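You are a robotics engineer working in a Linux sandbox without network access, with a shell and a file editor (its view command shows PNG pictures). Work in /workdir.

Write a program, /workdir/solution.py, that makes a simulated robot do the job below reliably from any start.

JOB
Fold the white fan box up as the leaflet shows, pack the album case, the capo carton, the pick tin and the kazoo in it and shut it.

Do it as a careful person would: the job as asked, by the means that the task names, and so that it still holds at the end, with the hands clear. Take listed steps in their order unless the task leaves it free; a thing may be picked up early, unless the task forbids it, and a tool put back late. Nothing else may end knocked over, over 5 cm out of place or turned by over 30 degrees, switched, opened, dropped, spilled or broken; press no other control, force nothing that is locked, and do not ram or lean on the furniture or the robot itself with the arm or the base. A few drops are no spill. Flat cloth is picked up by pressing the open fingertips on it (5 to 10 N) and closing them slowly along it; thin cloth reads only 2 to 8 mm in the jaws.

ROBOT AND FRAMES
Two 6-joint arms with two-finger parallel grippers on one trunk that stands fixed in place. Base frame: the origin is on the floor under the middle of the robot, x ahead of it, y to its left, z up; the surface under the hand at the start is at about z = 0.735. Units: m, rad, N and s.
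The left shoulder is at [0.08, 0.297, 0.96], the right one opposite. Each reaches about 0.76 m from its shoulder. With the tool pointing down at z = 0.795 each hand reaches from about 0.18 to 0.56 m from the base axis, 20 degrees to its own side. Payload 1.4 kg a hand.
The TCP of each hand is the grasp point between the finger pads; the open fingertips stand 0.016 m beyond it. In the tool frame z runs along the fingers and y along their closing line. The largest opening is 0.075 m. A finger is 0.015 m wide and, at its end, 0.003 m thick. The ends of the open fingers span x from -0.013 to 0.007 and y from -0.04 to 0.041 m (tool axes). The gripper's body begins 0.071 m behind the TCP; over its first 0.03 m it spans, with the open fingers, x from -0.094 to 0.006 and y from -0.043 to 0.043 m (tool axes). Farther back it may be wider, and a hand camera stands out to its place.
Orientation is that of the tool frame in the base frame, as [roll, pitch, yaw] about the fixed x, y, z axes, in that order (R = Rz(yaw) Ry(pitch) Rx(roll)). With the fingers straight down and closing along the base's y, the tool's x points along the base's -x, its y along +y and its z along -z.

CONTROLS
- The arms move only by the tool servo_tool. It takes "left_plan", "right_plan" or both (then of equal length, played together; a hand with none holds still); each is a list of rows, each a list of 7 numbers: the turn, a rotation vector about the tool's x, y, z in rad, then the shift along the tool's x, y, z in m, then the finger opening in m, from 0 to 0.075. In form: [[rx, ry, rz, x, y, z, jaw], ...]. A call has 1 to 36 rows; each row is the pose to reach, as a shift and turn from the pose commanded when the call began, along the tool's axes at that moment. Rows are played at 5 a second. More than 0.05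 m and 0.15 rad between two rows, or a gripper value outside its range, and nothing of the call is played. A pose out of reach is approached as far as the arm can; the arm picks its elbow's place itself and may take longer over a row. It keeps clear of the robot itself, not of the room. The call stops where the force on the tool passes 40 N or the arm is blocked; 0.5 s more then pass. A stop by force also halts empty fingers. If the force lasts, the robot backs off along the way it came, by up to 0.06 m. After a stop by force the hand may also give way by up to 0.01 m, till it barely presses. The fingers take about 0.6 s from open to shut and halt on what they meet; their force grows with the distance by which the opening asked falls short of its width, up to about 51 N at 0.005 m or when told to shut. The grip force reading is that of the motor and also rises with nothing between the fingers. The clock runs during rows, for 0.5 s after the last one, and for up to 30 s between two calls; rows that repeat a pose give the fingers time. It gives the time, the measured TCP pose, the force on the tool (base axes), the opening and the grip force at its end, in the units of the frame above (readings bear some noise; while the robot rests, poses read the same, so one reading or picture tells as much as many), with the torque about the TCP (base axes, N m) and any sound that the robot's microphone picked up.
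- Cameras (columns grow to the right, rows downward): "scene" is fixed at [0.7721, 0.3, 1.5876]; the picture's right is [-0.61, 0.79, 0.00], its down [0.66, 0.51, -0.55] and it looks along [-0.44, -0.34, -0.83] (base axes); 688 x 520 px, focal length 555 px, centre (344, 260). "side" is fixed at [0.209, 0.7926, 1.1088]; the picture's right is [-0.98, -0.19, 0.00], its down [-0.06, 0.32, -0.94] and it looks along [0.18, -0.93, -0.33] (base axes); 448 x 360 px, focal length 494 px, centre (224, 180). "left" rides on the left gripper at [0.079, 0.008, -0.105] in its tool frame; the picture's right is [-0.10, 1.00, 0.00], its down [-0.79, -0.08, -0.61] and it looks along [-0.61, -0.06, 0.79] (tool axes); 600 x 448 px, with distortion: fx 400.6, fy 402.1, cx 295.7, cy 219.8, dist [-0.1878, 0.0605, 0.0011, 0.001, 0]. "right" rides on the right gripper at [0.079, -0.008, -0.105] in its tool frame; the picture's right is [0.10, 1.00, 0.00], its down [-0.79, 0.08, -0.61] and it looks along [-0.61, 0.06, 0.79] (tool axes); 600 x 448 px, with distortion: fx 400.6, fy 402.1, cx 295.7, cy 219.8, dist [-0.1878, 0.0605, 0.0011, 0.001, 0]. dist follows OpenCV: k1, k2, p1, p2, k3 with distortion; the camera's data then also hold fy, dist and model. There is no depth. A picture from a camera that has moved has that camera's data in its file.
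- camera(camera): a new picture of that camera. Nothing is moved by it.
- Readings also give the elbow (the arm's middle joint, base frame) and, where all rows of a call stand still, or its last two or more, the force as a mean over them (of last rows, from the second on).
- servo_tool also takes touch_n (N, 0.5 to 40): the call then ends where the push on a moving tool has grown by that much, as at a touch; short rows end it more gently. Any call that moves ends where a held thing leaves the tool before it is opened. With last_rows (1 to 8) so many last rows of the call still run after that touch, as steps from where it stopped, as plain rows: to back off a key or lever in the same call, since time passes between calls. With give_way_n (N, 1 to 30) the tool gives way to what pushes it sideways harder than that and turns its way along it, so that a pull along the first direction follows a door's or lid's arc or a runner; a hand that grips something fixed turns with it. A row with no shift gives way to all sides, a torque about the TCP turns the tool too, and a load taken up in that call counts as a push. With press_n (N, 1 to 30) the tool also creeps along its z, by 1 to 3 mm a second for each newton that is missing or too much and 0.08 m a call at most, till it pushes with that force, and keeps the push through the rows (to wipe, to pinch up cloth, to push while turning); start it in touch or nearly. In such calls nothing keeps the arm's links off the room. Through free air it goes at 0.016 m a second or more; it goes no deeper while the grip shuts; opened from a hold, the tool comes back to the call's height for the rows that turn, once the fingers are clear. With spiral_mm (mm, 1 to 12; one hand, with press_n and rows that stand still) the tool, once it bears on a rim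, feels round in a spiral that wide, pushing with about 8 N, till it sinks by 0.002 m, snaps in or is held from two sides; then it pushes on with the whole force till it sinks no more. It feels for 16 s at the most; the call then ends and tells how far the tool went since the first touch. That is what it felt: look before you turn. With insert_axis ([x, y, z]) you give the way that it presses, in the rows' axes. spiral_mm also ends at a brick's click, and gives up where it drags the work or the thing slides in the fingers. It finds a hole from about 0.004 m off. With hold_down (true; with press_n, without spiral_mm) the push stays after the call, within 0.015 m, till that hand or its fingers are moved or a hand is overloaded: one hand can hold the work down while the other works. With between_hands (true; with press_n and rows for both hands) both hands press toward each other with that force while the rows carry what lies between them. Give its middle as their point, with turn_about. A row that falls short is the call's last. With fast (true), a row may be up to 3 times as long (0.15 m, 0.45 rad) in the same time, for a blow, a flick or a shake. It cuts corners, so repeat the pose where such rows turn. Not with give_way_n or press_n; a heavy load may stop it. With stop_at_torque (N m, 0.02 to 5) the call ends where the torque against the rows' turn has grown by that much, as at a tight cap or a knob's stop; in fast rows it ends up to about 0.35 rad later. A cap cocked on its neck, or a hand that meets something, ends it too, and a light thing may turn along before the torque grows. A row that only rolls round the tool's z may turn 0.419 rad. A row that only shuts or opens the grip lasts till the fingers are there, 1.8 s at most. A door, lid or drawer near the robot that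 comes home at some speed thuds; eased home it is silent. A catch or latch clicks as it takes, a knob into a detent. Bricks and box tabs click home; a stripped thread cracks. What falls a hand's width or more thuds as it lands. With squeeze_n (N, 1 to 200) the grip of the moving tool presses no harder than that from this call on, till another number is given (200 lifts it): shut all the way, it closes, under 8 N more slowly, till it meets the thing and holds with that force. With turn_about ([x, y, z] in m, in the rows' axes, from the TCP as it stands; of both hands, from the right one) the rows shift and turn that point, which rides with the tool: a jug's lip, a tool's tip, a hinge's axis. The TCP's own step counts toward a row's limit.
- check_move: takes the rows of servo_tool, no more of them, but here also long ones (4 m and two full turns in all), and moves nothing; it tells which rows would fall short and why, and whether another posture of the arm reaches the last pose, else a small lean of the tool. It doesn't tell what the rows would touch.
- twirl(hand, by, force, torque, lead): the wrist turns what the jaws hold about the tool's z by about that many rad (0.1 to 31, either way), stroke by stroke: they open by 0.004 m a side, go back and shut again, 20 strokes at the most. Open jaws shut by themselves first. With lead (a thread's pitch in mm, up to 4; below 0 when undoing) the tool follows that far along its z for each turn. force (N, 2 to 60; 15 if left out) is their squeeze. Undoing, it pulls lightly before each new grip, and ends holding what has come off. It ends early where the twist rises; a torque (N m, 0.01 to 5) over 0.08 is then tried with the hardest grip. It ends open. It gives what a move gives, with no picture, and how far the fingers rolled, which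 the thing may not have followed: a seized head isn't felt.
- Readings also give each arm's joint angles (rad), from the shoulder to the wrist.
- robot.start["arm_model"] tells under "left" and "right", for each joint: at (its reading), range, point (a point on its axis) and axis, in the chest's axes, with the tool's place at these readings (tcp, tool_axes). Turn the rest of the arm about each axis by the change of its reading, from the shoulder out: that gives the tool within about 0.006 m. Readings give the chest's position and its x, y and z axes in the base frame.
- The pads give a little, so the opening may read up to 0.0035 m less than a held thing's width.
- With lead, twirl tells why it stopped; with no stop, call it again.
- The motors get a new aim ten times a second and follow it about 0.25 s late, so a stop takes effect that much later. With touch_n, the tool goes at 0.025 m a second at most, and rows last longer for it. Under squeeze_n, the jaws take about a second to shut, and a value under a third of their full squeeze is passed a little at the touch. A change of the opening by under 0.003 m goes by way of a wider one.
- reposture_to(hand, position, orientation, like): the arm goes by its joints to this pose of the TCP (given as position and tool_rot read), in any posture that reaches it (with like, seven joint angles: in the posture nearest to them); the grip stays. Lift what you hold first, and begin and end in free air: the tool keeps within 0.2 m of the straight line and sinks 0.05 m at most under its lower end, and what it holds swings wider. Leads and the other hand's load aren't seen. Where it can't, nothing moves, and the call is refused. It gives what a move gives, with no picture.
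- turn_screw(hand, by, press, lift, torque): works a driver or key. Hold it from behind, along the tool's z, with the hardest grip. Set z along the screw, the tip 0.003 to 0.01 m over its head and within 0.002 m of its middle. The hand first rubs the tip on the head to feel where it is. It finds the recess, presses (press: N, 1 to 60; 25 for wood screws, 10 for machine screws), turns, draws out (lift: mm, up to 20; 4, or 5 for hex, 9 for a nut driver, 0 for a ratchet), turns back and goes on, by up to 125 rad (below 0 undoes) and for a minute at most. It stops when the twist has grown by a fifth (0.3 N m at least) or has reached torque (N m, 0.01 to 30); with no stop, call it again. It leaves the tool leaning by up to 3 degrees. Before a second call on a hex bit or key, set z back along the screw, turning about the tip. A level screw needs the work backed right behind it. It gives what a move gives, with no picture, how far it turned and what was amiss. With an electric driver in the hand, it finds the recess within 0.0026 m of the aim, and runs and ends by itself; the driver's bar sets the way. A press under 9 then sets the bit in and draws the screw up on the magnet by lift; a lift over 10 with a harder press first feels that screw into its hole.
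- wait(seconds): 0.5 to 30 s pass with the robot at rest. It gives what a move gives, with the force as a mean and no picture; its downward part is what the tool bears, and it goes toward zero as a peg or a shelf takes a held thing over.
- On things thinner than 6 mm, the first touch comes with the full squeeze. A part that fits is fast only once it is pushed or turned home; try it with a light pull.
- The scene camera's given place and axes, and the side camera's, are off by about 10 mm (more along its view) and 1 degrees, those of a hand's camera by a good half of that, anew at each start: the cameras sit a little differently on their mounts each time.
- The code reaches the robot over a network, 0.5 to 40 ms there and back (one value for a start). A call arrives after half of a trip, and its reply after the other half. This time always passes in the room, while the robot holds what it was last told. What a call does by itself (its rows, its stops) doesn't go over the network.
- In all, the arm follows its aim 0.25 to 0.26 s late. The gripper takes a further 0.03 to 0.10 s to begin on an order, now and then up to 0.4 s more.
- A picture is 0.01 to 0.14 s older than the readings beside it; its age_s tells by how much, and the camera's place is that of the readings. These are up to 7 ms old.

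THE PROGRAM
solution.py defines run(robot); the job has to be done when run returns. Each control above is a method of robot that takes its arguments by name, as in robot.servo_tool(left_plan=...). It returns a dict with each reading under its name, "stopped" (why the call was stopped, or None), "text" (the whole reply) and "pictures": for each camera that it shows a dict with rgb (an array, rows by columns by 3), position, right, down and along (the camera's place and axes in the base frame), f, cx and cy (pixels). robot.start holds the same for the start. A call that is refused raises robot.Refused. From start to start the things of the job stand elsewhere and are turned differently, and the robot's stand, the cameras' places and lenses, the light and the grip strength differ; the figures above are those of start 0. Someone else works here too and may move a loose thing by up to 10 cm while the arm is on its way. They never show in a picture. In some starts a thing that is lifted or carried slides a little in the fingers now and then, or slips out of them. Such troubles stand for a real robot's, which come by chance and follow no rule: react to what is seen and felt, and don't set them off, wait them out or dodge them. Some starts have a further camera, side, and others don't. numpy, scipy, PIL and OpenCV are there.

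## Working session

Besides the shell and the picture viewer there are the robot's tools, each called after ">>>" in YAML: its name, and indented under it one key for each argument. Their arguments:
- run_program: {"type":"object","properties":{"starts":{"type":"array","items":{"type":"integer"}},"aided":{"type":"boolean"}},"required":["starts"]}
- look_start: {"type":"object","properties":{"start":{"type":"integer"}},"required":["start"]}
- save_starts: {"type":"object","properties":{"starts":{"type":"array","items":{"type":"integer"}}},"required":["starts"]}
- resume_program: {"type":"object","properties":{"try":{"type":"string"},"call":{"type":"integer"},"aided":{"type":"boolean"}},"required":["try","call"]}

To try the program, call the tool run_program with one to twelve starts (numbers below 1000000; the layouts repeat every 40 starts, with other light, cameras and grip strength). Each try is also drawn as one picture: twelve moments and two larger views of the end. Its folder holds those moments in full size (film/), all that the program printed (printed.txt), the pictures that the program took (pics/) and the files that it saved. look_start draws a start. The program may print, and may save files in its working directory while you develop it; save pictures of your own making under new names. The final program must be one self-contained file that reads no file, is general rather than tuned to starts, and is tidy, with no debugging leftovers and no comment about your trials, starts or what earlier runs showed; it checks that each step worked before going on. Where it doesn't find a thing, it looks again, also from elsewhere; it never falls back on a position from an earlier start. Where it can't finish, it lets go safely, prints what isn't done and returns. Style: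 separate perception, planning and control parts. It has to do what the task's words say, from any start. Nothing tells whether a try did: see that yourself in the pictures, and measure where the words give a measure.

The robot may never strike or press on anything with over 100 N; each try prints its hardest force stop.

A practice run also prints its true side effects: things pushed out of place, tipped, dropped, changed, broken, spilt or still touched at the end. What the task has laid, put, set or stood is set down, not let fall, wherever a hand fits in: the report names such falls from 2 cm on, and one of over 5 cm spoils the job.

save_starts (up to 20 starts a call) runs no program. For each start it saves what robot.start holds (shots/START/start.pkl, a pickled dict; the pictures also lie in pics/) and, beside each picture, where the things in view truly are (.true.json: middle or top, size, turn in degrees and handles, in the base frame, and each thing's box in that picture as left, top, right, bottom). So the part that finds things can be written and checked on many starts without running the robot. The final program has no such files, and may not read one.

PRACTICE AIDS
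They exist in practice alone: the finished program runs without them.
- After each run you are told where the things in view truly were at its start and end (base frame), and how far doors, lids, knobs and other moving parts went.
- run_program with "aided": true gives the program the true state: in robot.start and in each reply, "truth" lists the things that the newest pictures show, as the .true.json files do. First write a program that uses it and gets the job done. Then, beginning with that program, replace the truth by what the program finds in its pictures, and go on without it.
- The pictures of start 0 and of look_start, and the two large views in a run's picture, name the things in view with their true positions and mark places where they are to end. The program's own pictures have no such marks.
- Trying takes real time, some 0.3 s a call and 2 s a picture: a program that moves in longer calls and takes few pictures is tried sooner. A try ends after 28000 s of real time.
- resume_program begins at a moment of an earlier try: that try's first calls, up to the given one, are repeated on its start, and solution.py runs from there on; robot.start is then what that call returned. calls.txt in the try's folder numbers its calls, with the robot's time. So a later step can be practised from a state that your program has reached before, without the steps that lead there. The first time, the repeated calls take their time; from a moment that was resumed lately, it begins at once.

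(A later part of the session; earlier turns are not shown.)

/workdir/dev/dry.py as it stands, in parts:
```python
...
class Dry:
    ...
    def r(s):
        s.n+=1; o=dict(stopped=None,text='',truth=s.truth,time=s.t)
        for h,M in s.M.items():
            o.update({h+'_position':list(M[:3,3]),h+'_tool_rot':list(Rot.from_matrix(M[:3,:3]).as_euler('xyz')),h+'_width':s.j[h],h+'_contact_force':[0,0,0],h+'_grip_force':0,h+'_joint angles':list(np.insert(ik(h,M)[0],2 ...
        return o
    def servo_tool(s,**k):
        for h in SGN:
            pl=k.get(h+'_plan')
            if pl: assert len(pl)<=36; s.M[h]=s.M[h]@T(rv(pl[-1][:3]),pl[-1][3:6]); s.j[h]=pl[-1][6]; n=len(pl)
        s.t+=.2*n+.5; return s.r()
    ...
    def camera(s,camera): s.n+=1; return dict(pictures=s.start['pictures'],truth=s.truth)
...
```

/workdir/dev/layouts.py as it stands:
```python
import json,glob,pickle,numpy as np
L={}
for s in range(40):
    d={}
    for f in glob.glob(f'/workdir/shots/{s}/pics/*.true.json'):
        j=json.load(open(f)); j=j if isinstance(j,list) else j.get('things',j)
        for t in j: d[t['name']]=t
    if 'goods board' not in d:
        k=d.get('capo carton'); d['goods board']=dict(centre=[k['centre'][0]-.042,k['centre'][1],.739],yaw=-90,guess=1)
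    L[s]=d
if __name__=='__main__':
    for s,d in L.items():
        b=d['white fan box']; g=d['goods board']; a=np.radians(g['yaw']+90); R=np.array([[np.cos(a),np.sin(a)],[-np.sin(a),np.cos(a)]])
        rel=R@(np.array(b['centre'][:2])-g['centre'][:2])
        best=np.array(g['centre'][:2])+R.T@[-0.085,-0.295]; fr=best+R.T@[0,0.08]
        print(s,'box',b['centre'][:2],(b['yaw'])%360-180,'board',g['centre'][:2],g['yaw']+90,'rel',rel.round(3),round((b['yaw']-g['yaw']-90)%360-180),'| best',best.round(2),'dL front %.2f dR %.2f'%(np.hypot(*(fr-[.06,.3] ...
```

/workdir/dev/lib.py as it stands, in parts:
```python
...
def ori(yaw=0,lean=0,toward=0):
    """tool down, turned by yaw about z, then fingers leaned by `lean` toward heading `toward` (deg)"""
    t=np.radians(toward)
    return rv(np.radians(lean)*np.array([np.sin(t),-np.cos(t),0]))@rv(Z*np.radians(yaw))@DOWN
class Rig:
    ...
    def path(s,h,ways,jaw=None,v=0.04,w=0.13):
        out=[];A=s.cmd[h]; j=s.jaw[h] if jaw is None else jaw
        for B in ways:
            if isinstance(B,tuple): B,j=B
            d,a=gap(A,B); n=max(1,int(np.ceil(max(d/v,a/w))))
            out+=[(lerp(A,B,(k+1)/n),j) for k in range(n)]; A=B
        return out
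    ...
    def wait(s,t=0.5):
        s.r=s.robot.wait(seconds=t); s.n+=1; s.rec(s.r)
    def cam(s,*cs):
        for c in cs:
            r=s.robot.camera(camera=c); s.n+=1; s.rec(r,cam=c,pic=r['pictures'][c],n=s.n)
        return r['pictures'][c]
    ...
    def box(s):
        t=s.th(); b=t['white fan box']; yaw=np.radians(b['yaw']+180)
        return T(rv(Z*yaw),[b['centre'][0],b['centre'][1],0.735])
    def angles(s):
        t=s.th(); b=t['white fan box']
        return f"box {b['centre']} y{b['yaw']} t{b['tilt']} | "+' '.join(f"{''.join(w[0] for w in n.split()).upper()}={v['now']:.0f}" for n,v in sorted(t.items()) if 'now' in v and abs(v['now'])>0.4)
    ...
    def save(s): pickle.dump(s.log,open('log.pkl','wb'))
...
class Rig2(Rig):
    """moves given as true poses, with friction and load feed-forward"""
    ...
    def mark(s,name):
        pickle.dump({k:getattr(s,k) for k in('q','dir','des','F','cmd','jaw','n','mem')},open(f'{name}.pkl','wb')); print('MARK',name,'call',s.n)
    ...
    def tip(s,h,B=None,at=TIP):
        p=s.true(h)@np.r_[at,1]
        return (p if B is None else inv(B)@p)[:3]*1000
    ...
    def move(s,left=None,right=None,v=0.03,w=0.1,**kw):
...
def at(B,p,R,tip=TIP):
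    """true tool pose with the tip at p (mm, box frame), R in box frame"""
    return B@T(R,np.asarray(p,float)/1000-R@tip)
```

View /workdir/start0/pics/000_scene.png

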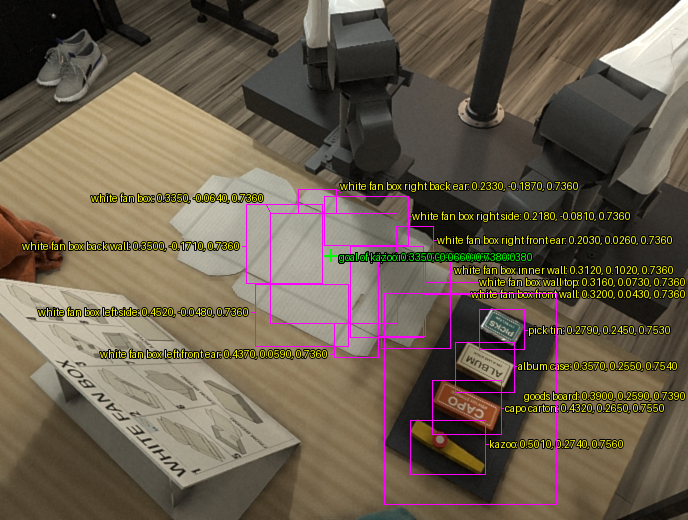

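```bash
cd /workdir; ls runs/024_start0 runs/024_start0/pics runs/012_start0/pics runs/013_start0/pics runs/014_start0/pics runs/021_start0/pics; cat runs/024_start0/printed.txt; cat runs/012_start0/printed.txt; cat dev/mont.py; cat shots/0/pics/*scene.true.json | head -c 3500
```

```text
runs/012_start0/pics:
000_left.json
000_left.png
000_right.json
000_right.png
000_scene.json
000_scene.png
000_side.json
000_side.png
008_side.json
008_side.png
014_side.json
014_side.png
021_side.json
021_side.png
028_side.json
028_side.png
051_side.json
051_side.png

runs/013_start0/pics:
034_side.json
034_side.png

runs/014_start0/pics:
034_side.json
034_side.png
058_side.json
058_side.png
064_side.json
064_side.png

runs/021_start0/pics:
009_scene.json
009_scene.png

runs/024_start0:
calls.txt
film
film.png
log.pkl
pics
printed.txt
solution.py

runs/024_start0/pics:
009_scene.json
009_scene.png
014_right.json
014_right.png
w=66.4 gf=11.0 A[-78.5 -23.2   1.5] B[-144.8  -23.3   -0.8] f=[-11.3  -0.1  26.9] 0.3
  stopped: stopped in row 2 (right hand): the force on the tool passed its limit at 40 N (the readings are from after the stop); the commanded pose is now the measured one
Traceback (most recent call last):
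  File "solution.py", line 23, in run
    g.move(right=W); print('  top %.0f'%tl,st())
    ~~~~~~^^^^^^^^^
  File "/workdir/dev/lib.py", line 138, in move
    if r['stopped']: raise RuntimeError('stopped')
                     ^^^^^^^^^^^^^^^^^^^^^^^^^^^^^
RuntimeError: stopped
8 top [123.4 -26.4  19.9] [-7.6  0.2  6.4] box [0.335, -0.065, 0.736] y-173.0 t0 | 
   released box [0.334, -0.065, 0.736] y-173.0 t0 | 
10 top [124.5 -26.   24. ] [-8.2 -0.5  2.7] box [0.334, -0.066, 0.736] y-173.0 t0 | LS=5
   released box [0.334, -0.066, 0.736] y-173.0 t0 | LS=5
12 top [125.4 -23.1  22.8] [-9.4 -0.8  2.9] box [0.332, -0.067, 0.736] y-174.0 t0 | LS=32
   released box [0.332, -0.067, 0.736] y-174.0 t0 | LS=12
MARK under call 26
50 [112.5 -52.8  25.6] [-0.6  0.3  2.7] 11.8 -> box [0.332, -0.067, 0.736] y-174.0 t0 | LS=12
70 [ 91.3 -53.2  31.5] [-0.5  0.1  2.1] 13.1 -> box [0.332, -0.067, 0.736] y-174.0 t0 | LS=13
90 [101.4 -49.2  41.2] [-5.1 -1.   3.3] 70.4 -> box [0.332, -0.067, 0.736] y-174.0 t0 | LS=33
105 [ 88.5 -48.6  41.3] [-4.3 -0.7  1. ] 85.8 -> box [0.332, -0.067, 0.736] y-174.0 t0 | LS=41
120 [ 84.5 -48.   43.5] [-4.4 -0.7 -1.9] 89.6 -> box [0.332, -0.067, 0.736] y-174.0 t0 | LS=44
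135 [ 42.4 -56.   20.7] [-0.3  0.   2. ] 33.7 -> box [0.332, -0.067, 0.736] y-174.0 t0 | LS=34
150 [ 39.5 -54.5  11.8] [0.  0.2 0.2] 33.6 -> box [0.332, -0.067, 0.736] y-174.0 t0 | LS=34
box [0.332, -0.067, 0.736] y-174.0 t0 | LS=34
box [0.332, -0.067, 0.736] y-174.0 t0 | LS=34
import sys,glob,cv2,numpy as np
def mont(ims,cols,w,out='/workdir/dev/v/a.png',labels=None):
    h=int(w*0.755); t=[]
    for k,i in enumerate(ims):
        i=cv2.resize(i,(w,h),interpolation=cv2.INTER_AREA if i.shape[1]>w else cv2.INTER_CUBIC)
        if labels: cv2.putText(i,labels[k],(4,16),0,0.5,(0,255,255),1,cv2.LINE_AA)
        t.append(i)
    while len(t)%cols: t.append(np.zeros_like(t[0]))
    cv2.imwrite(out,np.vstack([np.hstack(t[r:r+cols]) for r in range(0,len(t),cols)]))
if __name__=='__main__':
    cols,w=int(sys.argv[1]),int(sys.argv[2]); fs=sys.argv[3:]
    mont([cv2.imread(f) for f in fs],cols,w,labels=[f.split('/')[-1][:-4] for f in fs])
{"time_s": 0.0, "things": [{"name": "white fan box", "centre": [0.335, -0.064, 0.736], "size": [0.183, 0.163, 0.003], "yaw": -172.0, "tilt": 0, "foot_top_z": [0.735, 0.738], "box": [270, 213, 397, 323]}, {"name": "album case", "centre": [0.357, 0.255, 0.754], "size": [0.08, 0.044, 0.02], "yaw": -84.0, "tilt": 0, "foot_top_z": [0.744, 0.764], "box": [455, 342, 514, 392]}, {"name": "white fan box inside", "top": [0.335, -0.066, 0.738], "size": [0.156, 0.126], "yaw": -172.0}, {"name": "capo carton", "centre": [0.432, 0.265, 0.755], "size": [0.095, 0.04, 0.022], "yaw": -81.0, "tilt": 0, "foot_top_z": [0.744, 0.766], "box": [432, 380, 501, 434]}, {"name": "pick tin", "centre": [0.279, 0.245, 0.753], "size": [0.062, 0.046, 0.018], "yaw": -87.0, "tilt": 0, "foot_top_z": [0.744, 0.762], "box": [479, 309, 524, 349]}, {"name": "kazoo", "centre": [0.501, 0.274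, 0.756], "size": [0.114, 0.024, 0.024], "yaw": -86.0, "tilt": 0, "foot_top_z": [0.744, 0.768], "box": [410, 420, 485, 474]}, {"name": "white fan box right side", "centre": [0.218, -0.081, 0.736], "moves": "turns", "axis": [-0.14, 0.99, 0.0], "pivot": [0.245, -0.077, 0.736], "now": 0.0, "shut_open": [90.0, 0.0], "box": [324, 196, 408, 245]}, {"name": "white fan box front wall", "centre": [0.32, 0.043, 0.736], "moves": "turns", "axis": [0.99, 0.14, 0.0], "pivot": [0.324, 0.017, 0.736], "now": -0.0, "shut_open": [90.0, 0.0], "box": [350, 246, 423, 337]}, {"name": "white fan box right front ear", "centre": [0.203, 0.026, 0.736], "handles": [[0.205, 0.049, 0.736]], "moves": "turns", "axis": [0.99, 0.14, 0.0], "pivot": [0.207, -0.003, 0.736], "now": -0.0, "shut_open": [90.0, 0.0], "box": [396, 226, 433, 257]}, {"name": "white fan box wall top", "centre": [0.316, 0.073, 0.736], "moves": "turns", "axis": [0.99, 0.14, 0.0], "pivot": [0.317, 0.069, 0.736], "now": -0.0, "shut_open": [90.0, 0.0], "box": [378, 258, 425, 336]}, {"name": "white fan box inner wall", "centre": [0.312, 0.102, 0.736], "handles": [[0.31, 0.12, 0.736]], "moves": "turns", "axis": [0.99, 0.14, 0.0], "pivot": [0.316, 0.076, 0.736], "now": 0.0, "shut_open": [90.0, 0.0], "box": [381, 260, 450, 348]}, {"name": "white fan box right back ear", "centre": [0.233, -0.187, 0.736], "handles": [[0.24, -0.209, 0.736]], "moves": "turns", "axis": [-0.99, -0.14, 0.0], "pivot": [0.228, -0.158, 0.736], "now": 0.0, "shut_open": [90.0, 0.0], "box": [298, 189, 336, 213]}, {"name": "white fan box back wall", "centre": [0.35, -0.171, 0.736], "moves": "turns", "axis": [-0.99, -0.14, 0.0], "pivot": [0.346, -0.145, 0.736], "now": -0.0, "shut_open": [90.0, 0.0], "box": [246, 204, 322, 283]}, {"name": "white fan box left side", "centre":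 [0.452, -0.048, 0.736], "moves": "turns", "axis": [0.14, -0.99, 0.0], "pivot": [0.426, -0.052, 0.736], "now": 0.0, "shut_open": [90.0, 0.0], "box": [255, 284, 348, 346]}, {"name": "white fan box left front ear", "centre": [0.437, 0.059, 0.736], "handles": [[0.424, 0.08, 0.736]], "moves": "turns", "axis": [0.99, 0.14, 0.0], "pivot": [0.442, 0.03, 0.736], "now": -0.0, "shut_open": [90.0, 0.0], "box": [334, 323, 378, 357]}, {"name": "goods board", "centre": [0.39, 0.259, 0.739], "size": [0.17, 0.3, 0.009], "yaw": -82.0, "tilt": 0, "foot_top_z": [0.735, 0.744], "box": [384, 293, 556, 504]}]}
```

View /workdir/start0/pics/000_side.png

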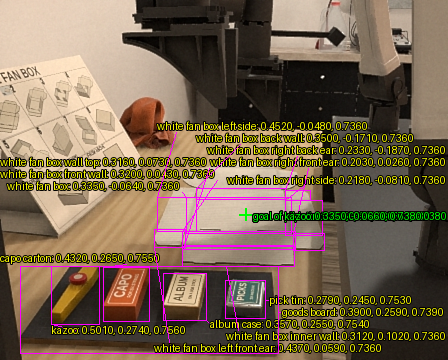

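```bash
cd /workdir; cat runs/014_start0/solution.py; cat runs/014_start0/printed.txt; cat runs/014_start0/calls.txt | cut -c1-110 | tail -45; ls runs/014_start0 runs/012_start0
```

```text
import sys; sys.path.insert(0,'/workdir/dev')
from lib import *
def run(robot):
    g=Rig2(robot,'/workdir/runs/012_start0/under.pkl'); B=T(rv(Z*np.radians(6.2)),[0.332,-0.067,0.735]); Rb=B[:3,:3]
    np.set_printoptions(precision=1)
    def ang(n): return g.th()[n]['now']
    try:
        g.cam('side')
        R=ori(0,8,0); tp=np.array([0.007,0,.016]); A=lambda p: at(B,p,R,tp); v=-40
        st=lambda: f"{g.tip('right',B,tp)} {g.load('right')} {ang('left side')}"
        g.move(right=[A([152,v,0]),dict(M=A([140,v,0]),F=Rb@[-5,0,0],n=4)]); print(st())
        for u,z in ((138,5),(132,12),(122,18),(108,22)):
            g.move(right=[dict(M=A([u,v,z]),F=Rb@[-5,0,2.5],n=3)]); print(st())
        def to(a,hold=0):
            t=np.radians(a); d=np.array([np.cos(t),0,np.sin(t)]); n=np.cross(d,Y); W=[]
            a0=ang('left side'); W=[dict(M=A([91.5+30/np.tan(np.radians(min(a0,90)))+12,v,28]),F=[0,0,0])]
            for b in np.arange(90,a+1,10):
                t=np.radians(b); d=np.array([np.cos(t),0,np.sin(t)]); n=np.cross(d,Y)
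                W.append(dict(M=A(np.array([91.5,v,1.2])+30*d-1.2*n),F=Rb@(7*n),n=6 if b==90 else 1))
            g.move(right=W); s=st()
            if hold: g.wait(hold); s+=' | '+st()
            if a>150: g.cam('side')
            W=[dict(M=w['M'],F=[0,0,0],n=1) for w in W[:0:-1]]
            g.move(right=W+[dict(M=A([140,v,30]),F=[0,0,0])]); print(a,hold,s,'->',g.angles())
        to(90); to(90); to(90,20); to(120); to(150); to(180); g.mark('over'); to(180,20); g.wait(20); print(g.angles())
    finally: g.save()
[138.6 -41.1   0.7] [-5.4 -0.7  3.2] 14.9
[137.4 -41.    6.1] [-5.1 -0.5  3.6] 20.5
[133.8 -41.5  13.9] [-5.3 -0.2  2.7] 30.1
[129.1 -41.4  20.8] [-6.3 -0.4  3.5] 39.1
[120.2 -41.5  30.1] [-6.7 -0.   1.6] 53.3
90 0 [101.2 -41.7  43.6] [-7.3  0.4 -4.6] 74.3 -> box [0.332, -0.067, 0.736] y-174.0 t0 | LS=35
90 0 [ 90.9 -40.4  45.8] [-5.9  0.1 -4.9] 86.4 -> box [0.331, -0.067, 0.736] y-174.0 t0 | LS=44
90 20 [ 74.4 -43.2  31.7] [-4.6 -0.1 -0. ] 111.9 | [ 71.8 -43.2  31.2] [-4.3 -0.2  0.9] 116.4 -> box [0.331, -0.067, 0.736] y-174.0 t0 | LS=68
120 0 [ 64.3 -44.7  22.7] [-4.7 -0.1 -2.5] 135.1 -> box [0.331, -0.067, 0.736] y-174.0 t0 | LBE=-1 LFE=-1 LS=73
150 0 [ 72.4 -40.7  14.5] [-4.9 -0.5 -2.7] 135.0 -> box [0.332, -0.067, 0.736] y-174.0 t0 | LBE=-1 LFE=-1 LS=76
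180 0 [ 86.3 -37.9   0.6] [-3.9 -0.3 -2.4] 104.1 -> box [0.331, -0.068, 0.736] y-174.0 t0 | LBE=-1 LFE=-1 LS=78
MARK over call 46
180 20 [ 85.9 -38.1   0.3] [-3.9 -0.4 -2.2] 103.9 | [ 85.8 -38.1  -0.1] [-4.  -0.4 -1.8] 104.1 -> box [0.331, -0.068, 0.736] y-174.0 t0 | LBE=-1 LFE=-1 LS=78
box [0.331, -0.068, 0.736] y-174.0 t0 | LBE=-1 LFE=-1 LS=78
7 11.9 s servo_tool
8 12.7 s servo_tool
9 14.0 s servo_tool
10 16.1 s servo_tool
11 16.2 s camera
12 17.9 s servo_tool
13 18.9 s servo_tool
14 19.7 s servo_tool
15 21.0 s servo_tool
16 23.2 s servo_tool
17 23.2 s camera
18 24.9 s servo_tool
19 25.9 s servo_tool
20 26.8 s servo_tool
21 28.3 s servo_tool
22 30.4 s servo_tool
23 30.4 s camera
24 32.2 s servo_tool
25 33.2 s servo_tool
26 37.6 s servo_tool
27 37.6 s camera
28 39.2 s servo_tool
29 40.5 s servo_tool
30 41.7 s servo_tool
31 42.8 s servo_tool
32 44.0 s servo_tool
33 46.1 s servo_tool
34 47.5 s servo_tool
35 49.4 s servo_tool
36 50.8 s servo_tool
37 52.7 s servo_tool
38 73.2 s wait
39 74.6 s servo_tool
40 77.1 s servo_tool
41 79.1 s servo_tool
42 82.2 s servo_tool
43 84.6 s servo_tool
44 88.3 s servo_tool
45 88.4 s camera
46 91.3 s servo_tool
47 95.1 s servo_tool
48 115.6 s wait
49 115.7 s camera
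50 118.6 s servo_tool
51 139.1 s wait
runs/012_start0:
calls.txt
film
film.png
log.pkl
pics
printed.txt
solution.py
under.pkl

runs/014_start0:
calls.txt
film
film.png
log.pkl
over.pkl
pics
printed.txt
solution.py
```

```bash
cd /workdir; cat runs/012_start0/solution.py; python3 - <<'E'
import sys; sys.path.insert(0,'dev')
from layouts import L
import numpy as np
for n in range(40):
    t=L[n]; b=t['white fan box']; g=t['goods board']; lf=t.get('box leaflet')
    print(n,b['centre'][:2],round((b['yaw']+360)%360-180),'board',g['centre'][:2],round(g['yaw']),'leaf',lf and (lf['centre'][:2],round(lf['yaw'])))
E
```

```text
import sys; sys.path.insert(0,'/workdir/dev')
from lib import *
def run(robot):
    g=Rig2(robot); B=T(rv(Z*np.radians(8.0)),[0.3352,-0.064,0.735]); Rb=B[:3,:3]
    np.set_printoptions(precision=1)
    def ang(n): return g.th()[n]['now']
    try:
        RL=ori(-50,35,-50)
        R=ori(90,5,180); tp=np.array([0.003,-.0375,.016]); A=lambda p: at(B,p,R,tp); v=-20
        g.move(right=[dict(M=A([153,v,100]),jaw=.075)])
        g.move(left=[dict(M=at(B,[-25,20,60],RL),jaw=0.07),at(B,[-25,20,10],RL)])
        g.move(left=[dict(M=at(B,[-25,20,3],RL),F=[0,0,-20])]); g.cam('side')
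        for Fin in (8,10,12):
            g.move(right=[dict(M=A([151,v,30]),F=[0,0,0]),A([151,v,8])])
            g.move(right=[dict(M=A([151,v,-1]),F=[0,0,-1])]); p0=g.tip('right',B,tp)
            g.move(right=[dict(M=A([142,v,p0[2]]),F=Rb@[-2,0,-1],n=4)]); p=g.tip('right',B,tp)
            W=[dict(M=A(p),F=Rb@[-Fin,0,0],n=2)]
            for a in (8,16,24,32,40,48):
                t=np.radians(a); d=np.array([np.cos(t),0,np.sin(t)])
                W.append(dict(M=A(p+53*(d-X)),F=Rb@(-Fin*d*(1 if a<30 else .7)+min(4,a/4)*np.cross(d,Y)),n=1))
            g.move(right=W); print(Fin,'top',g.tip('right',B,tp),g.load('right'),g.angles()); g.cam('side')
            g.move(right=[dict(M=A([150,v,45]),F=[0,0,0],n=6)]); print('   released',g.angles())
            if ang('left side')>8: break
        else: return
        R=ori(0,8,0); tp=np.array([0.007,0,.016]); v=-50
        g.move(right=[dict(M=g.des['right']@T(np.eye(3),[0,0,-.04]))]); g.move(right=[dict(M=A([165,v,80]),jaw=0),A([155,v,1])]); g.mark('under')
        for a in (50,70,90,105,120,135,150):
            t=np.radians(a); d=np.array([np.cos(t),0,np.sin(t)]); a0=np.radians(ang('left side'))
            z0=max(1,min(30,53*np.sin(a0)-14))
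            p=np.array([91.5+53*np.cos(t),v,53*np.sin(t)-16]) if a<90 else np.array([91.5+42*np.cos(t),v,42*np.sin(t)])
            g.move(right=[A([91.5+53*np.cos(a0)+6,v,z0]),dict(M=A(p),F=Rb@(3*np.cross(d,Y)),n=8)]); s=f"{g.tip('right',B,tp)} {g.load('right')} {ang('left side')}"
            g.move(right=[dict(M=A([p[0]+40,v,p[2]+(15 if a>110 else 0)]),F=[0,0,0],n=6)]); print(a,s,'->',g.angles())
        g.cam('side'); g.wait(10); print(g.angles()); g.wait(30); print(g.angles())
    finally: g.save()
0 [0.335, -0.064] 8 board [0.39, 0.259] -82 leaf None
1 [0.456, -0.089] 16 board [0.441, 0.252] -83 leaf None
2 [0.492, -0.147] 33 board [0.54, 0.22] -90 leaf None
3 [0.347, -0.075] -35 board [0.393, 0.22] -87 leaf None
4 [0.381, -0.185] -42 board [0.39, 0.17] -90 leaf None
5 [0.381, -0.148] 28 board [0.39, 0.17] -90 leaf None
6 [0.452, -0.175] 1 board [0.44, 0.12] -90 leaf None
7 [0.314, -0.117] -7 board [0.339, 0.187] -85 leaf None
8 [0.394, -0.214] -35 board [0.393, 0.095] -90 leaf None
9 [0.396, -0.139] 10 board [0.44, 0.27] -90 leaf None
10 [0.348, -0.158] -18 board [0.392, 0.158] -91 leaf None
11 [0.35, -0.082] 19 board [0.34, 0.27] -90 leaf None
12 [0.397, -0.303] -26 board [0.439, 0.087] -90 leaf None
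13 [0.327, -0.197] -24 board [0.39, 0.124] -92 leaf None
14 [0.475, -0.268] -25 board [0.439, 0.065] -90 leaf None
15 [0.286, -0.248] 2 board [0.341, 0.141] -89 leaf None
16 [0.382, -0.21] 1 board [0.389, 0.106] -90 leaf None
17 [0.53, -0.114] -22 board [0.49, 0.22] -90 leaf None
18 [0.465, -0.143] -29 board [0.439, 0.271] -88 leaf None
19 [0.471, -0.325] -7 board [0.543, 0.092] -97 leaf None
20 [0.436, -0.204] 12 board [0.39, 0.159] -90 leaf None
21 [0.341, -0.051] -4 board [0.39, 0.271] -92 leaf None
22 [0.362, -0.142] -3 board [0.389, 0.199] -94 leaf None
23 [0.415, -0.066] 1 board [0.443, 0.236] -85 leaf None
24 [0.421, -0.135] 7 board [0.39, 0.22] -90 leaf None
25 [0.37, -0.101] -48 board [0.391, 0.241] -95 leaf None
26 [0.32, -0.114] -8 board [0.34, 0.22] -90 leaf None
27 [0.404, -0.273] 0 board [0.44, 0.07] -90 leaf None
28 [0.494, -0.272] -23 board [0.48800000000000004, 0.087] -90 leaf None
29 [0.489, -0.236] 22 board [0.443, 0.242] -84 leaf None
30 [0.28, -0.201] 9 board [0.34, 0.17] -90 leaf None
31 [0.349, -0.185] -23 board [0.39, 0.17] -90 leaf None
32 [0.333, -0.164] 18 board [0.393, 0.151] -96 leaf None
33 [0.477, -0.2] -32 board [0.44, 0.22] -90 leaf None
34 [0.543, -0.138] -29 board [0.49000000000000005, 0.22] -90 leaf None
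35 [0.555, -0.207] -29 board [0.542, 0.195] -83 leaf None
36 [0.423, -0.185] -24 board [0.49, 0.17] -90 leaf None
37 [0.423, -0.205] 17 board [0.44, 0.17] -90 leaf None
38 [0.382, -0.326] 6 board [0.392, 0.076] -90 leaf None
39 [0.321, -0.197] 0 board [0.34, 0.17] -90 leaf None
```

```bash
cd /workdir; cat > solution.py <<'E'
def run(robot):
    def ang(r): return [t['now'] for t in r['truth'] if t['name'].endswith('left side')][0]
    robot.camera(camera='side')
    def go(s):
        return robot.servo_tool(right_plan=[[0,0,0,-s*.011*k,0,-s*.002*k,0] for k in range(1,9)])
    for hold in (10,20,30,60,120,240):
        left=hold
        while left>0: r=robot.wait(seconds=min(30,left)); left-=30
        a=ang(r); f=r['right_contact_force']; b=ang(go(1)); c=ang(robot.wait(seconds=20)); print(hold,a,f,'->',b,c); go(-1)
    go(1)
    for k in range(4): print(ang(robot.wait(seconds=30)))
E
```

```text
(no output)
```

>>> resume_program:
  try: "014_start0"
  call: 42
  aided: true

```text
start 0: the program ran to its end; ended at 844 s after 41 calls; force stops 0; side effects: fan box is still touched; picture: runs/025_start0/film.png
truly, at the start (base frame, m): white fan box middle [0.335, -0.064, 0.736], turned -172.0 degrees; album case middle [0.357, 0.255, 0.754], turned -84.0 degrees; white fan box inside top [0.335, -0.066, 0.738], turned -172.0 degrees; capo carton middle [0.432, 0.265, 0.755], turned -81.0 degrees; pick tin middle [0.279, 0.245, 0.753], turned -87.0 degrees; kazoo middle [0.501, 0.274, 0.756], turned -86.0 degrees; white fan box right side middle [0.218, -0.081, 0.736], turned to 0.0 degrees (shut 90.0, open 0.0); white fan box front wall middle [0.32, 0.043, 0.736], turned to -0.0 degrees (shut 90.0, open 0.0); white fan box right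 front ear middle [0.203, 0.026, 0.736], turned to -0.0 degrees (shut 90.0, open 0.0); white fan box wall top middle [0.316, 0.073, 0.736], turned to -0.0 degrees (shut 90.0, open 0.0); white fan box inner wall middle [0.312, 0.102, 0.736], turned to 0.0 degrees (shut 90.0, open 0.0); white fan box right back ear middle [0.233, -0.187, 0.736], turned to 0.0 degrees (shut 90.0, open 0.0); white fan box back wall middle [0.35, -0.171, 0.736], turned to -0.0 degrees (shut 90.0, open 0.0); white fan box left side middle [0.452, -0.048, 0.736], turned to 0.0 degrees (shut 90.0, open 0.0); white fan box left front ear middle [0.437, 0.059, 0.736], turned to -0.0 degrees (shut 90.0, open 0.0); goods board middle [0.39, 0.259, 0.739], turned -82.0 degrees
truly, at the end (base frame, m): white fan box middle [0.329, -0.068, 0.736], turned -175.0 degrees; album case middle [0.357, 0.255, 0.754], turned -84.0 degrees; white fan box inside top [0.329, -0.069, 0.738], turned -175.0 degrees; capo carton middle [0.432, 0.265, 0.755], turned -81.0 degrees; pick tin middle [0.279, 0.245, 0.753], turned -87.0 degrees; kazoo middle [0.501, 0.274, 0.756], turned -86.0 degrees; white fan box left side middle [0.425, -0.059, 0.763], turned to 79.8 degrees (shut 90.0, open 0.0); white fan box left back ear middle [0.434, -0.167, 0.763], turned to -0.6 degrees (shut 90.0, open 0.0); white fan box front wall middle [0.32, 0.04, 0.737], turned to 0.0 degrees (shut 90.0, open 0.0); white fan box right side middle [0.211, -0.078, 0.737], turned to 0.1 degrees (shut 90.0, open 0.0); white fan box wall top middle [0.317, 0.07, 0.737], turned to -0.0 degrees (shut 90.0, open 0.0); white fan box right front ear middle [0.202, 0.029, 0.737], turned to 0.0 degrees (shut 90.0, open 0.0); white fan box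 inner wall middle [0.314, 0.099, 0.737], turned to -0.0 degrees (shut 90.0, open 0.0); white fan box back wall middle [0.338, -0.176, 0.736], turned to 0.0 degrees (shut 90.0, open 0.0); white fan box left front ear middle [0.416, 0.048, 0.763], turned to -0.6 degrees (shut 90.0, open 0.0); white fan box right back ear middle [0.221, -0.185, 0.737], turned to 0.0 degrees (shut 90.0, open 0.0)
truly, parts that move: white fan box right side turns from 90 (shut) to 0 (open) degrees: 0 at the start, 0 to 0.1 on the way, 0.1 at the end; white fan box front wall turns from 90 (shut) to 0 (open) degrees: -0 at the start, -0 to -0 on the way, 0 at the end; white fan box right front ear turns from 90 (shut) to 0 (open) degrees: -0 at the start, -0 to -0 on the way, 0 at the end; white fan box wall top turns from 90 (shut) to 0 (open) degrees: -0 at the start, -0 to -0 on the way, -0 at the end; white fan box inner wall turns from 90 (shut) to 0 (open) degrees: 0 at the start, 0 to 0 on the way, -0 at the end; white fan box right back ear turns from 90 (shut) to 0 (open) degrees: 0 at the start, 0 to 0 on the way, 0 at the end; white fan box back wall turns from 90 (shut) to 0 (open) degrees: -0 at the start, -0 to -0 on the way, 0 at the end; white fan box left side turns from 90 (shut) to 0 (open) degrees: 0 at the start, 0 to 135.1 on the way, 79.8 at the end
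10 135.0 [6.2, -0.2, 3.8] -> 79.9 79.9
20 107.5 [8.4, -1.1, 0.1] -> 79.9 79.9
30 103.0 [8.4, -1.6, -0.8] -> 79.9 79.9
60 106.9 [6.6, -2.1, -0.1] -> 79.9 79.9
120 107.9 [5.8, -2.0, 1.0] -> 79.9 79.9
240 106.2 [6.1, -0.8, 0.0] -> 79.9 79.9
79.9
79.8
79.8
79.8
```

```bash
cd /workdir; cat > solution.py <<'E'
def run(robot):
    def ang(r): return [t['now'] for t in r['truth'] if t['name'].endswith('left side')][0]
    robot.camera(camera='side')
    def go(s):
        return robot.servo_tool(right_plan=[[0,0,0,-s*.011*k,0,-s*.002*k,0] for k in range(1,9)])
    for k in range(5): r=robot.wait(seconds=30); print(ang(r))
    print(ang(go(1)))
E
```

```text
(no output)
```

>>> resume_program:
  try: "014_start0"
  call: 42
  aided: true

```text
start 0: the program ran to its end; ended at 237 s after 7 calls; force stops 0; side effects: fan box is still touched; picture: runs/026_start0/film.png
truly, at the start (base frame, m): white fan box middle [0.335, -0.064, 0.736], turned -172.0 degrees; album case middle [0.357, 0.255, 0.754], turned -84.0 degrees; white fan box inside top [0.335, -0.066, 0.738], turned -172.0 degrees; capo carton middle [0.432, 0.265, 0.755], turned -81.0 degrees; pick tin middle [0.279, 0.245, 0.753], turned -87.0 degrees; kazoo middle [0.501, 0.274, 0.756], turned -86.0 degrees; white fan box right side middle [0.218, -0.081, 0.736], turned to 0.0 degrees (shut 90.0, open 0.0); white fan box front wall middle [0.32, 0.043, 0.736], turned to -0.0 degrees (shut 90.0, open 0.0); white fan box right front ear middle [0.203, 0.026, 0.736], turned to -0.0 degrees (shut 90.0, open 0.0); white fan box wall top middle [0.316, 0.073, 0.736], turned to -0.0 degrees (shut 90.0, open 0.0); white fan box inner wall middle [0.312, 0.102, 0.736], turned to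 0.0 degrees (shut 90.0, open 0.0); white fan box right back ear middle [0.233, -0.187, 0.736], turned to 0.0 degrees (shut 90.0, open 0.0); white fan box back wall middle [0.35, -0.171, 0.736], turned to -0.0 degrees (shut 90.0, open 0.0); white fan box left side middle [0.452, -0.048, 0.736], turned to 0.0 degrees (shut 90.0, open 0.0); white fan box left front ear middle [0.437, 0.059, 0.736], turned to -0.0 degrees (shut 90.0, open 0.0); goods board middle [0.39, 0.259, 0.739], turned -82.0 degrees
truly, at the end (base frame, m): white fan box middle [0.331, -0.068, 0.736], turned -174.0 degrees; album case middle [0.357, 0.255, 0.754], turned -84.0 degrees; white fan box inside top [0.331, -0.069, 0.738], turned -174.0 degrees; capo carton middle [0.432, 0.265, 0.755], turned -81.0 degrees; pick tin middle [0.279, 0.245, 0.753], turned -87.0 degrees; kazoo middle [0.501, 0.274, 0.756], turned -86.0 degrees; white fan box left side middle [0.427, -0.058, 0.763], turned to 80.0 degrees (shut 90.0, open 0.0); white fan box left back ear middle [0.439, -0.165, 0.762], turned to -1.3 degrees (shut 90.0, open 0.0); white fan box front wall middle [0.32, 0.04, 0.737], turned to 0.0 degrees (shut 90.0, open 0.0); white fan box right side middle [0.214, -0.08, 0.737], turned to 0.1 degrees (shut 90.0, open 0.0); white fan box wall top middle [0.317, 0.07, 0.737], turned to -0.0 degrees (shut 90.0, open 0.0); white fan box right front ear middle [0.203, 0.027, 0.737], turned to 0.0 degrees (shut 90.0, open 0.0); white fan box inner wall middle [0.314, 0.099, 0.737], turned to -0.0 degrees (shut 90.0, open 0.0); white fan box back wall middle [0.343, -0.175, 0.736], turned to 0.0 degrees (shut 90.0, open 0.0); white fan box left front ear middle [0.416, 0.049, 0.762], turned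 to -1.3 degrees (shut 90.0, open 0.0); white fan box right back ear middle [0.225, -0.187, 0.737], turned to 0.0 degrees (shut 90.0, open 0.0)
truly, parts that move: white fan box right side turns from 90 (shut) to 0 (open) degrees: 0 at the start, 0 to 0.1 on the way, 0.1 at the end; white fan box front wall turns from 90 (shut) to 0 (open) degrees: -0 at the start, -0 to -0 on the way, 0 at the end; white fan box right front ear turns from 90 (shut) to 0 (open) degrees: -0 at the start, -0 to -0 on the way, 0 at the end; white fan box wall top turns from 90 (shut) to 0 (open) degrees: -0 at the start, -0 to -0 on the way, -0 at the end; white fan box inner wall turns from 90 (shut) to 0 (open) degrees: 0 at the start, 0 to 0 on the way, -0 at the end; white fan box right back ear turns from 90 (shut) to 0 (open) degrees: 0 at the start, 0 to 0 on the way, 0 at the end; white fan box back wall turns from 90 (shut) to 0 (open) degrees: -0 at the start, -0 to -0 on the way, 0 at the end; white fan box left side turns from 90 (shut) to 0 (open) degrees: 0 at the start, 0 to 135 on the way, 80 at the end
135.0
135.0
135.0
135.0
135.0
80.0
```

```bash
cd /workdir
cat > solution.py <<'E'
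import sys; sys.path.insert(0,'/workdir/dev')
from lib import *
def fp(y,x=.0): return np.array([x,y,.016])
def run(robot):
    g=Rig2(robot,'/workdir/runs/019_start0/moved.pkl'); B=g.mem['B']; Rb=B[:3,:3]
    np.set_printoptions(precision=1)
    try:
        g.cam('scene')
        s=-1; name='right side'
        for G,N,P in [(12,19,7)]*3:
            v=-20; R=lambda t: ori(90,t,90-90*s); pa=lambda w:fp(s*w/2); pb=lambda w:fp(-s*w/2)
            t0=np.radians(g.ang(name)); ue=91.5+53.5*np.cos(t0); h=53.5*np.sin(t0)
            Bp=lambda u,z,w,t: at(B,[s*u,v,z],R(t),pb(w))
            st=lambda: f"w={g.r['right_width']*1000:.1f} gf={g.r['right_grip_force']} A{g.tip('right',B,pa(g.r['right_width']))} B{g.tip('right',B,pb(g.r['right_width']))} f={g.f('right')} {g.ang(name)}"
            g.move(right=[dict(M=Bp(ue+9,60,.075,-6),jaw=.075,F=[0,0,0]),Bp(ue+9,8,.075,-6),dict(M=Bp(ue+9,0,.075,-6),F=[0,0,-2],at=pb(.075),n=2),
               dict(M=Bp(ue-4,0,.075,-6),F=Rb@[-s*1.2,0,-2],at=pb(.075),n=3)],squeeze_n=200); print(st()); g.cam('scene'); print(g.angles())
            ue=abs(g.tip('right',B,pb(.075))[0])
            W=[dict(M=Bp(ue,0,.075,-4.5),F=Rb@[-s*3,0,-N],at=pb(.075))]
            for k,w in enumerate((.0715,.0715,.068,.068,.0645,.0645,.061,.061)):
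                f=(k+1)/8; w1=max(w,.066)
                W.append(dict(M=Bp(ue,0,w1,-4.5+4*f),jaw=w,n=1,F=[Rb@[-s*(3+(P-3)*f),0,-N*(1-f)],[0,0,-N*f]],at=[pb(w1),pa(w1)]))
            g.move(right=W,squeeze_n=G); print(st())
            w0=g.r['right_width']; ua=ue-w0*1000; a=w0*1000-53.5*np.cos(t0)
            W=[]
            for d in (3,6,9,12,16,20,25,30,35,40):
                t=t0+np.radians(d); e=np.array([a+53.5*np.cos(t),53.5*np.sin(t)]); L=np.hypot(*e); w=np.sqrt(L*L-h*h)/1000; tl=np.arctan2(e[1],e[0])-np.arcsin(h/L)
                S=G+(P*np.cos(tl)+N*np.sin(tl))/2; Ft=(4.3*min(1,d/8)-S*np.sin(t-tl))/np.cos(t-tl)
                f=np.array([-s*(S*np.cos(tl)+Ft*np.sin(tl)),0,-S*np.sin(tl)+Ft*np.cos(tl)])
                W.append(dict(M=at(B,[s*ua,v,2],R(np.degrees(tl)-1),pa(w)),F=[Rb@([-s*P,0,-N]-f),Rb@f],at=[pa(w),pb(w)+[0,0,-h/1000]],n=1,jaw=.04))
            g.move(right=W[:4]); print('  12',st()); g.cam('right')
            g.move(right=W[4:]); print('  top',st())
            g.cam('right','side')
            g.move(right=[dict(jaw=.075,F=[0,0,-5],at=pa(w),n=4),dict(M=at(B,[s*ua,v,60],R(10),pa(.075)),F=[0,0,0])]); g.cam('scene'); print('released',g.angles()); B=g.box(); Rb=B[:3,:3]
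            if g.ang(name)>30: break
        g.mem['B']=B; g.mark('lifted')
    finally: g.save()
E
python3 dev/dry.py 0 runs/019_start0/moved.pkl
```

```text
Traceback (most recent call last):
  File "/workdir/dev/dry.py", line 27, in <module>
    os.makedirs('/tmp/dry',exist_ok=True); os.chdir('/tmp/dry'); r=Dry(int(sys.argv[1]),*sys.argv[2:]); import io,contextlib
                                                                   ~~~^^^^^^^^^^^^^^^^^^^^^^^^^^^^^^^^
  File "/workdir/dev/dry.py", line 12, in __init__
    d=pickle.load(open(state,'rb')); s.M=dict(d['cmd']); s.start.update(s.r())
                  ~~~~^^^^^^^^^^^^
FileNotFoundError: [Errno 2] No such file or directory: 'runs/019_start0/moved.pkl'
```

>>> resume_program:
  try: "019_start0"
  call: 6
  aided: true

```text
start 0: the program ran to its end; ended at 48 s after 31 calls; force stops 0; side effects: none; picture: runs/027_start0/film.png
truly, at the start (base frame, m): white fan box middle [0.335, -0.064, 0.736], turned -172.0 degrees; album case middle [0.357, 0.255, 0.754], turned -84.0 degrees; white fan box inside top [0.335, -0.066, 0.738], turned -172.0 degrees; capo carton middle [0.432, 0.265, 0.755], turned -81.0 degrees; pick tin middle [0.279, 0.245, 0.753], turned -87.0 degrees; kazoo middle [0.501, 0.274, 0.756], turned -86.0 degrees; white fan box right side middle [0.218, -0.081, 0.736], turned to 0.0 degrees (shut 90.0, open 0.0); white fan box front wall middle [0.32, 0.043, 0.736], turned to -0.0 degrees (shut 90.0, open 0.0); white fan box right front ear middle [0.203, 0.026, 0.736], turned to -0.0 degrees (shut 90.0, open 0.0); white fan box wall top middle [0.316, 0.073, 0.736], turned to -0.0 degrees (shut 90.0, open 0.0); white fan box inner wall middle [0.312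, 0.102, 0.736], turned to 0.0 degrees (shut 90.0, open 0.0); white fan box right back ear middle [0.233, -0.187, 0.736], turned to 0.0 degrees (shut 90.0, open 0.0); white fan box back wall middle [0.35, -0.171, 0.736], turned to -0.0 degrees (shut 90.0, open 0.0); white fan box left side middle [0.452, -0.048, 0.736], turned to 0.0 degrees (shut 90.0, open 0.0); white fan box left front ear middle [0.437, 0.059, 0.736], turned to -0.0 degrees (shut 90.0, open 0.0); goods board middle [0.39, 0.259, 0.739], turned -82.0 degrees
truly, at the end (base frame, m): white fan box middle [0.404, -0.072, 0.736], turned -173.0 degrees; album case middle [0.357, 0.255, 0.754], turned -84.0 degrees; white fan box inside top [0.404, -0.074, 0.738], turned -173.0 degrees; capo carton middle [0.432, 0.265, 0.755], turned -81.0 degrees; pick tin middle [0.279, 0.245, 0.753], turned -87.0 degrees; kazoo middle [0.501, 0.274, 0.756], turned -86.0 degrees; white fan box right side middle [0.289, -0.086, 0.747], turned to 24.1 degrees (shut 90.0, open 0.0); white fan box right back ear middle [0.302, -0.193, 0.747], turned to 0.2 degrees (shut 90.0, open 0.0); white fan box right front ear middle [0.277, 0.021, 0.747], turned to 0.1 degrees (shut 90.0, open 0.0); white fan box back wall middle [0.417, -0.18, 0.737], turned to 0.1 degrees (shut 90.0, open 0.0); white fan box front wall middle [0.391, 0.035, 0.737], turned to 0.1 degrees (shut 90.0, open 0.0); white fan box right lid wing middle [0.323, -0.298, 0.737], turned to 0.1 degrees (shut 90.0, open 0.0); white fan box wall top middle [0.388, 0.065, 0.737], turned to 0.0 degrees (shut 90.0, open 0.0); goods board middle [0.39, 0.259, 0.739], turned -82.0 degrees; white fan box inner wall middle [0.384, 0.094, 0.737], turned to 0.0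 degrees (shut 90.0, open 0.0); white fan box lid middle [0.429, -0.282, 0.737], turned to -0.1 degrees (shut 90.0, open 0.0)
truly, parts that move: white fan box right side turns from 90 (shut) to 0 (open) degrees: 0 at the start, 0 to 51.6 on the way, 24.1 at the end; white fan box front wall turns from 90 (shut) to 0 (open) degrees: -0 at the start, -0 to 0.1 on the way, 0.1 at the end; white fan box right front ear turns from 90 (shut) to 0 (open) degrees: -0 at the start, -0 to 0.1 on the way, 0.1 at the end; white fan box wall top turns from 90 (shut) to 0 (open) degrees: -0 at the start, -0 to -0 on the way, 0 at the end; white fan box inner wall turns from 90 (shut) to 0 (open) degrees: 0 at the start, 0 to 0 on the way, 0 at the end; white fan box right back ear turns from 90 (shut) to 0 (open) degrees: 0 at the start, 0 to 0.2 on the way, 0.2 at the end; white fan box back wall turns from 90 (shut) to 0 (open) degrees: -0 at the start, -0 to 0.1 on the way, 0.1 at the end; white fan box left side turns from 90 (shut) to 0 (open) degrees: 0 at the start, 0 to 0.2 on the way, 0.2 at the end
w=75.1 gf=0.0 A[-77.5 -20.4   5.3] B[-152.5  -20.4    0.8] f=[-4.4 -0.4  4.4] 0.3
box [0.401, -0.074, 0.736] y-173.0 t0 | 
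w=60.5 gf=0.3 A[-85.  -19.3   2.2] B[-145.5  -19.8    0.8] f=[-6.  -1.1 18.8] 0.3
  12 w=39.4 gf=0.1 A[-85.5 -19.2   2.2] B[-124.6  -19.8    6.9] f=[-2.6 -1.9 13.1] 0.1
  top w=38.9 gf=0.0 A[-83.8 -19.7   0.7] B[-117.   -20.9   21. ] f=[-5.3 -0.9 16.6] 0.1
released box [0.399, -0.074, 0.736] y-173.0 t0 | 
w=75.1 gf=1.0 A[-70.5 -21.8   7.1] B[-145.4  -21.6    1. ] f=[-4.1 -2.2  4.6] 0.1
box [0.399, -0.074, 0.736] y-173.0 t0 | 
w=66.7 gf=12.7 A[-77.5 -20.4   2. ] B[-144.1  -20.9    0.9] f=[-8.3 -1.1 19.1] 1.7
  12 w=66.2 gf=9.8 A[-77.1 -20.5   1.5] B[-142.6  -21.2   10.7] f=[-8.2 -2.  18.7] 13.5
  top w=62.1 gf=7.6 A[-75.7 -21.3   1. ] B[-129.1  -22.3   32.7] f=[-6.5 -1.5 18.2] 43.1
released box [0.399, -0.073, 0.736] y-173.0 t0 | RS=17
w=75.1 gf=0.2 A[-75.8 -22.3   5.2] B[-150.8  -22.5    1. ] f=[-4.3 -0.5  4.4] 16.9
box [0.399, -0.073, 0.736] y-173.0 t0 | RS=17
w=60.2 gf=0.1 A[-83.5 -21.4   1.9] B[-143.7  -21.9    0.4] f=[-7.6 -1.8 20.1] 16.9
  12 w=57.5 gf=11.2 A[-83.7 -21.5   1.7] B[-140.6  -22.1    9.4] f=[-6.4 -1.9 17.4] 28.1
  top w=47.5 gf=14.4 A[-85.5 -21.7   1.3] B[-126.   -22.7   26.2] f=[-5.  -0.5 15.7] 51.6
released box [0.404, -0.072, 0.736] y-173.0 t0 | RS=24
MARK lifted call 37
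```

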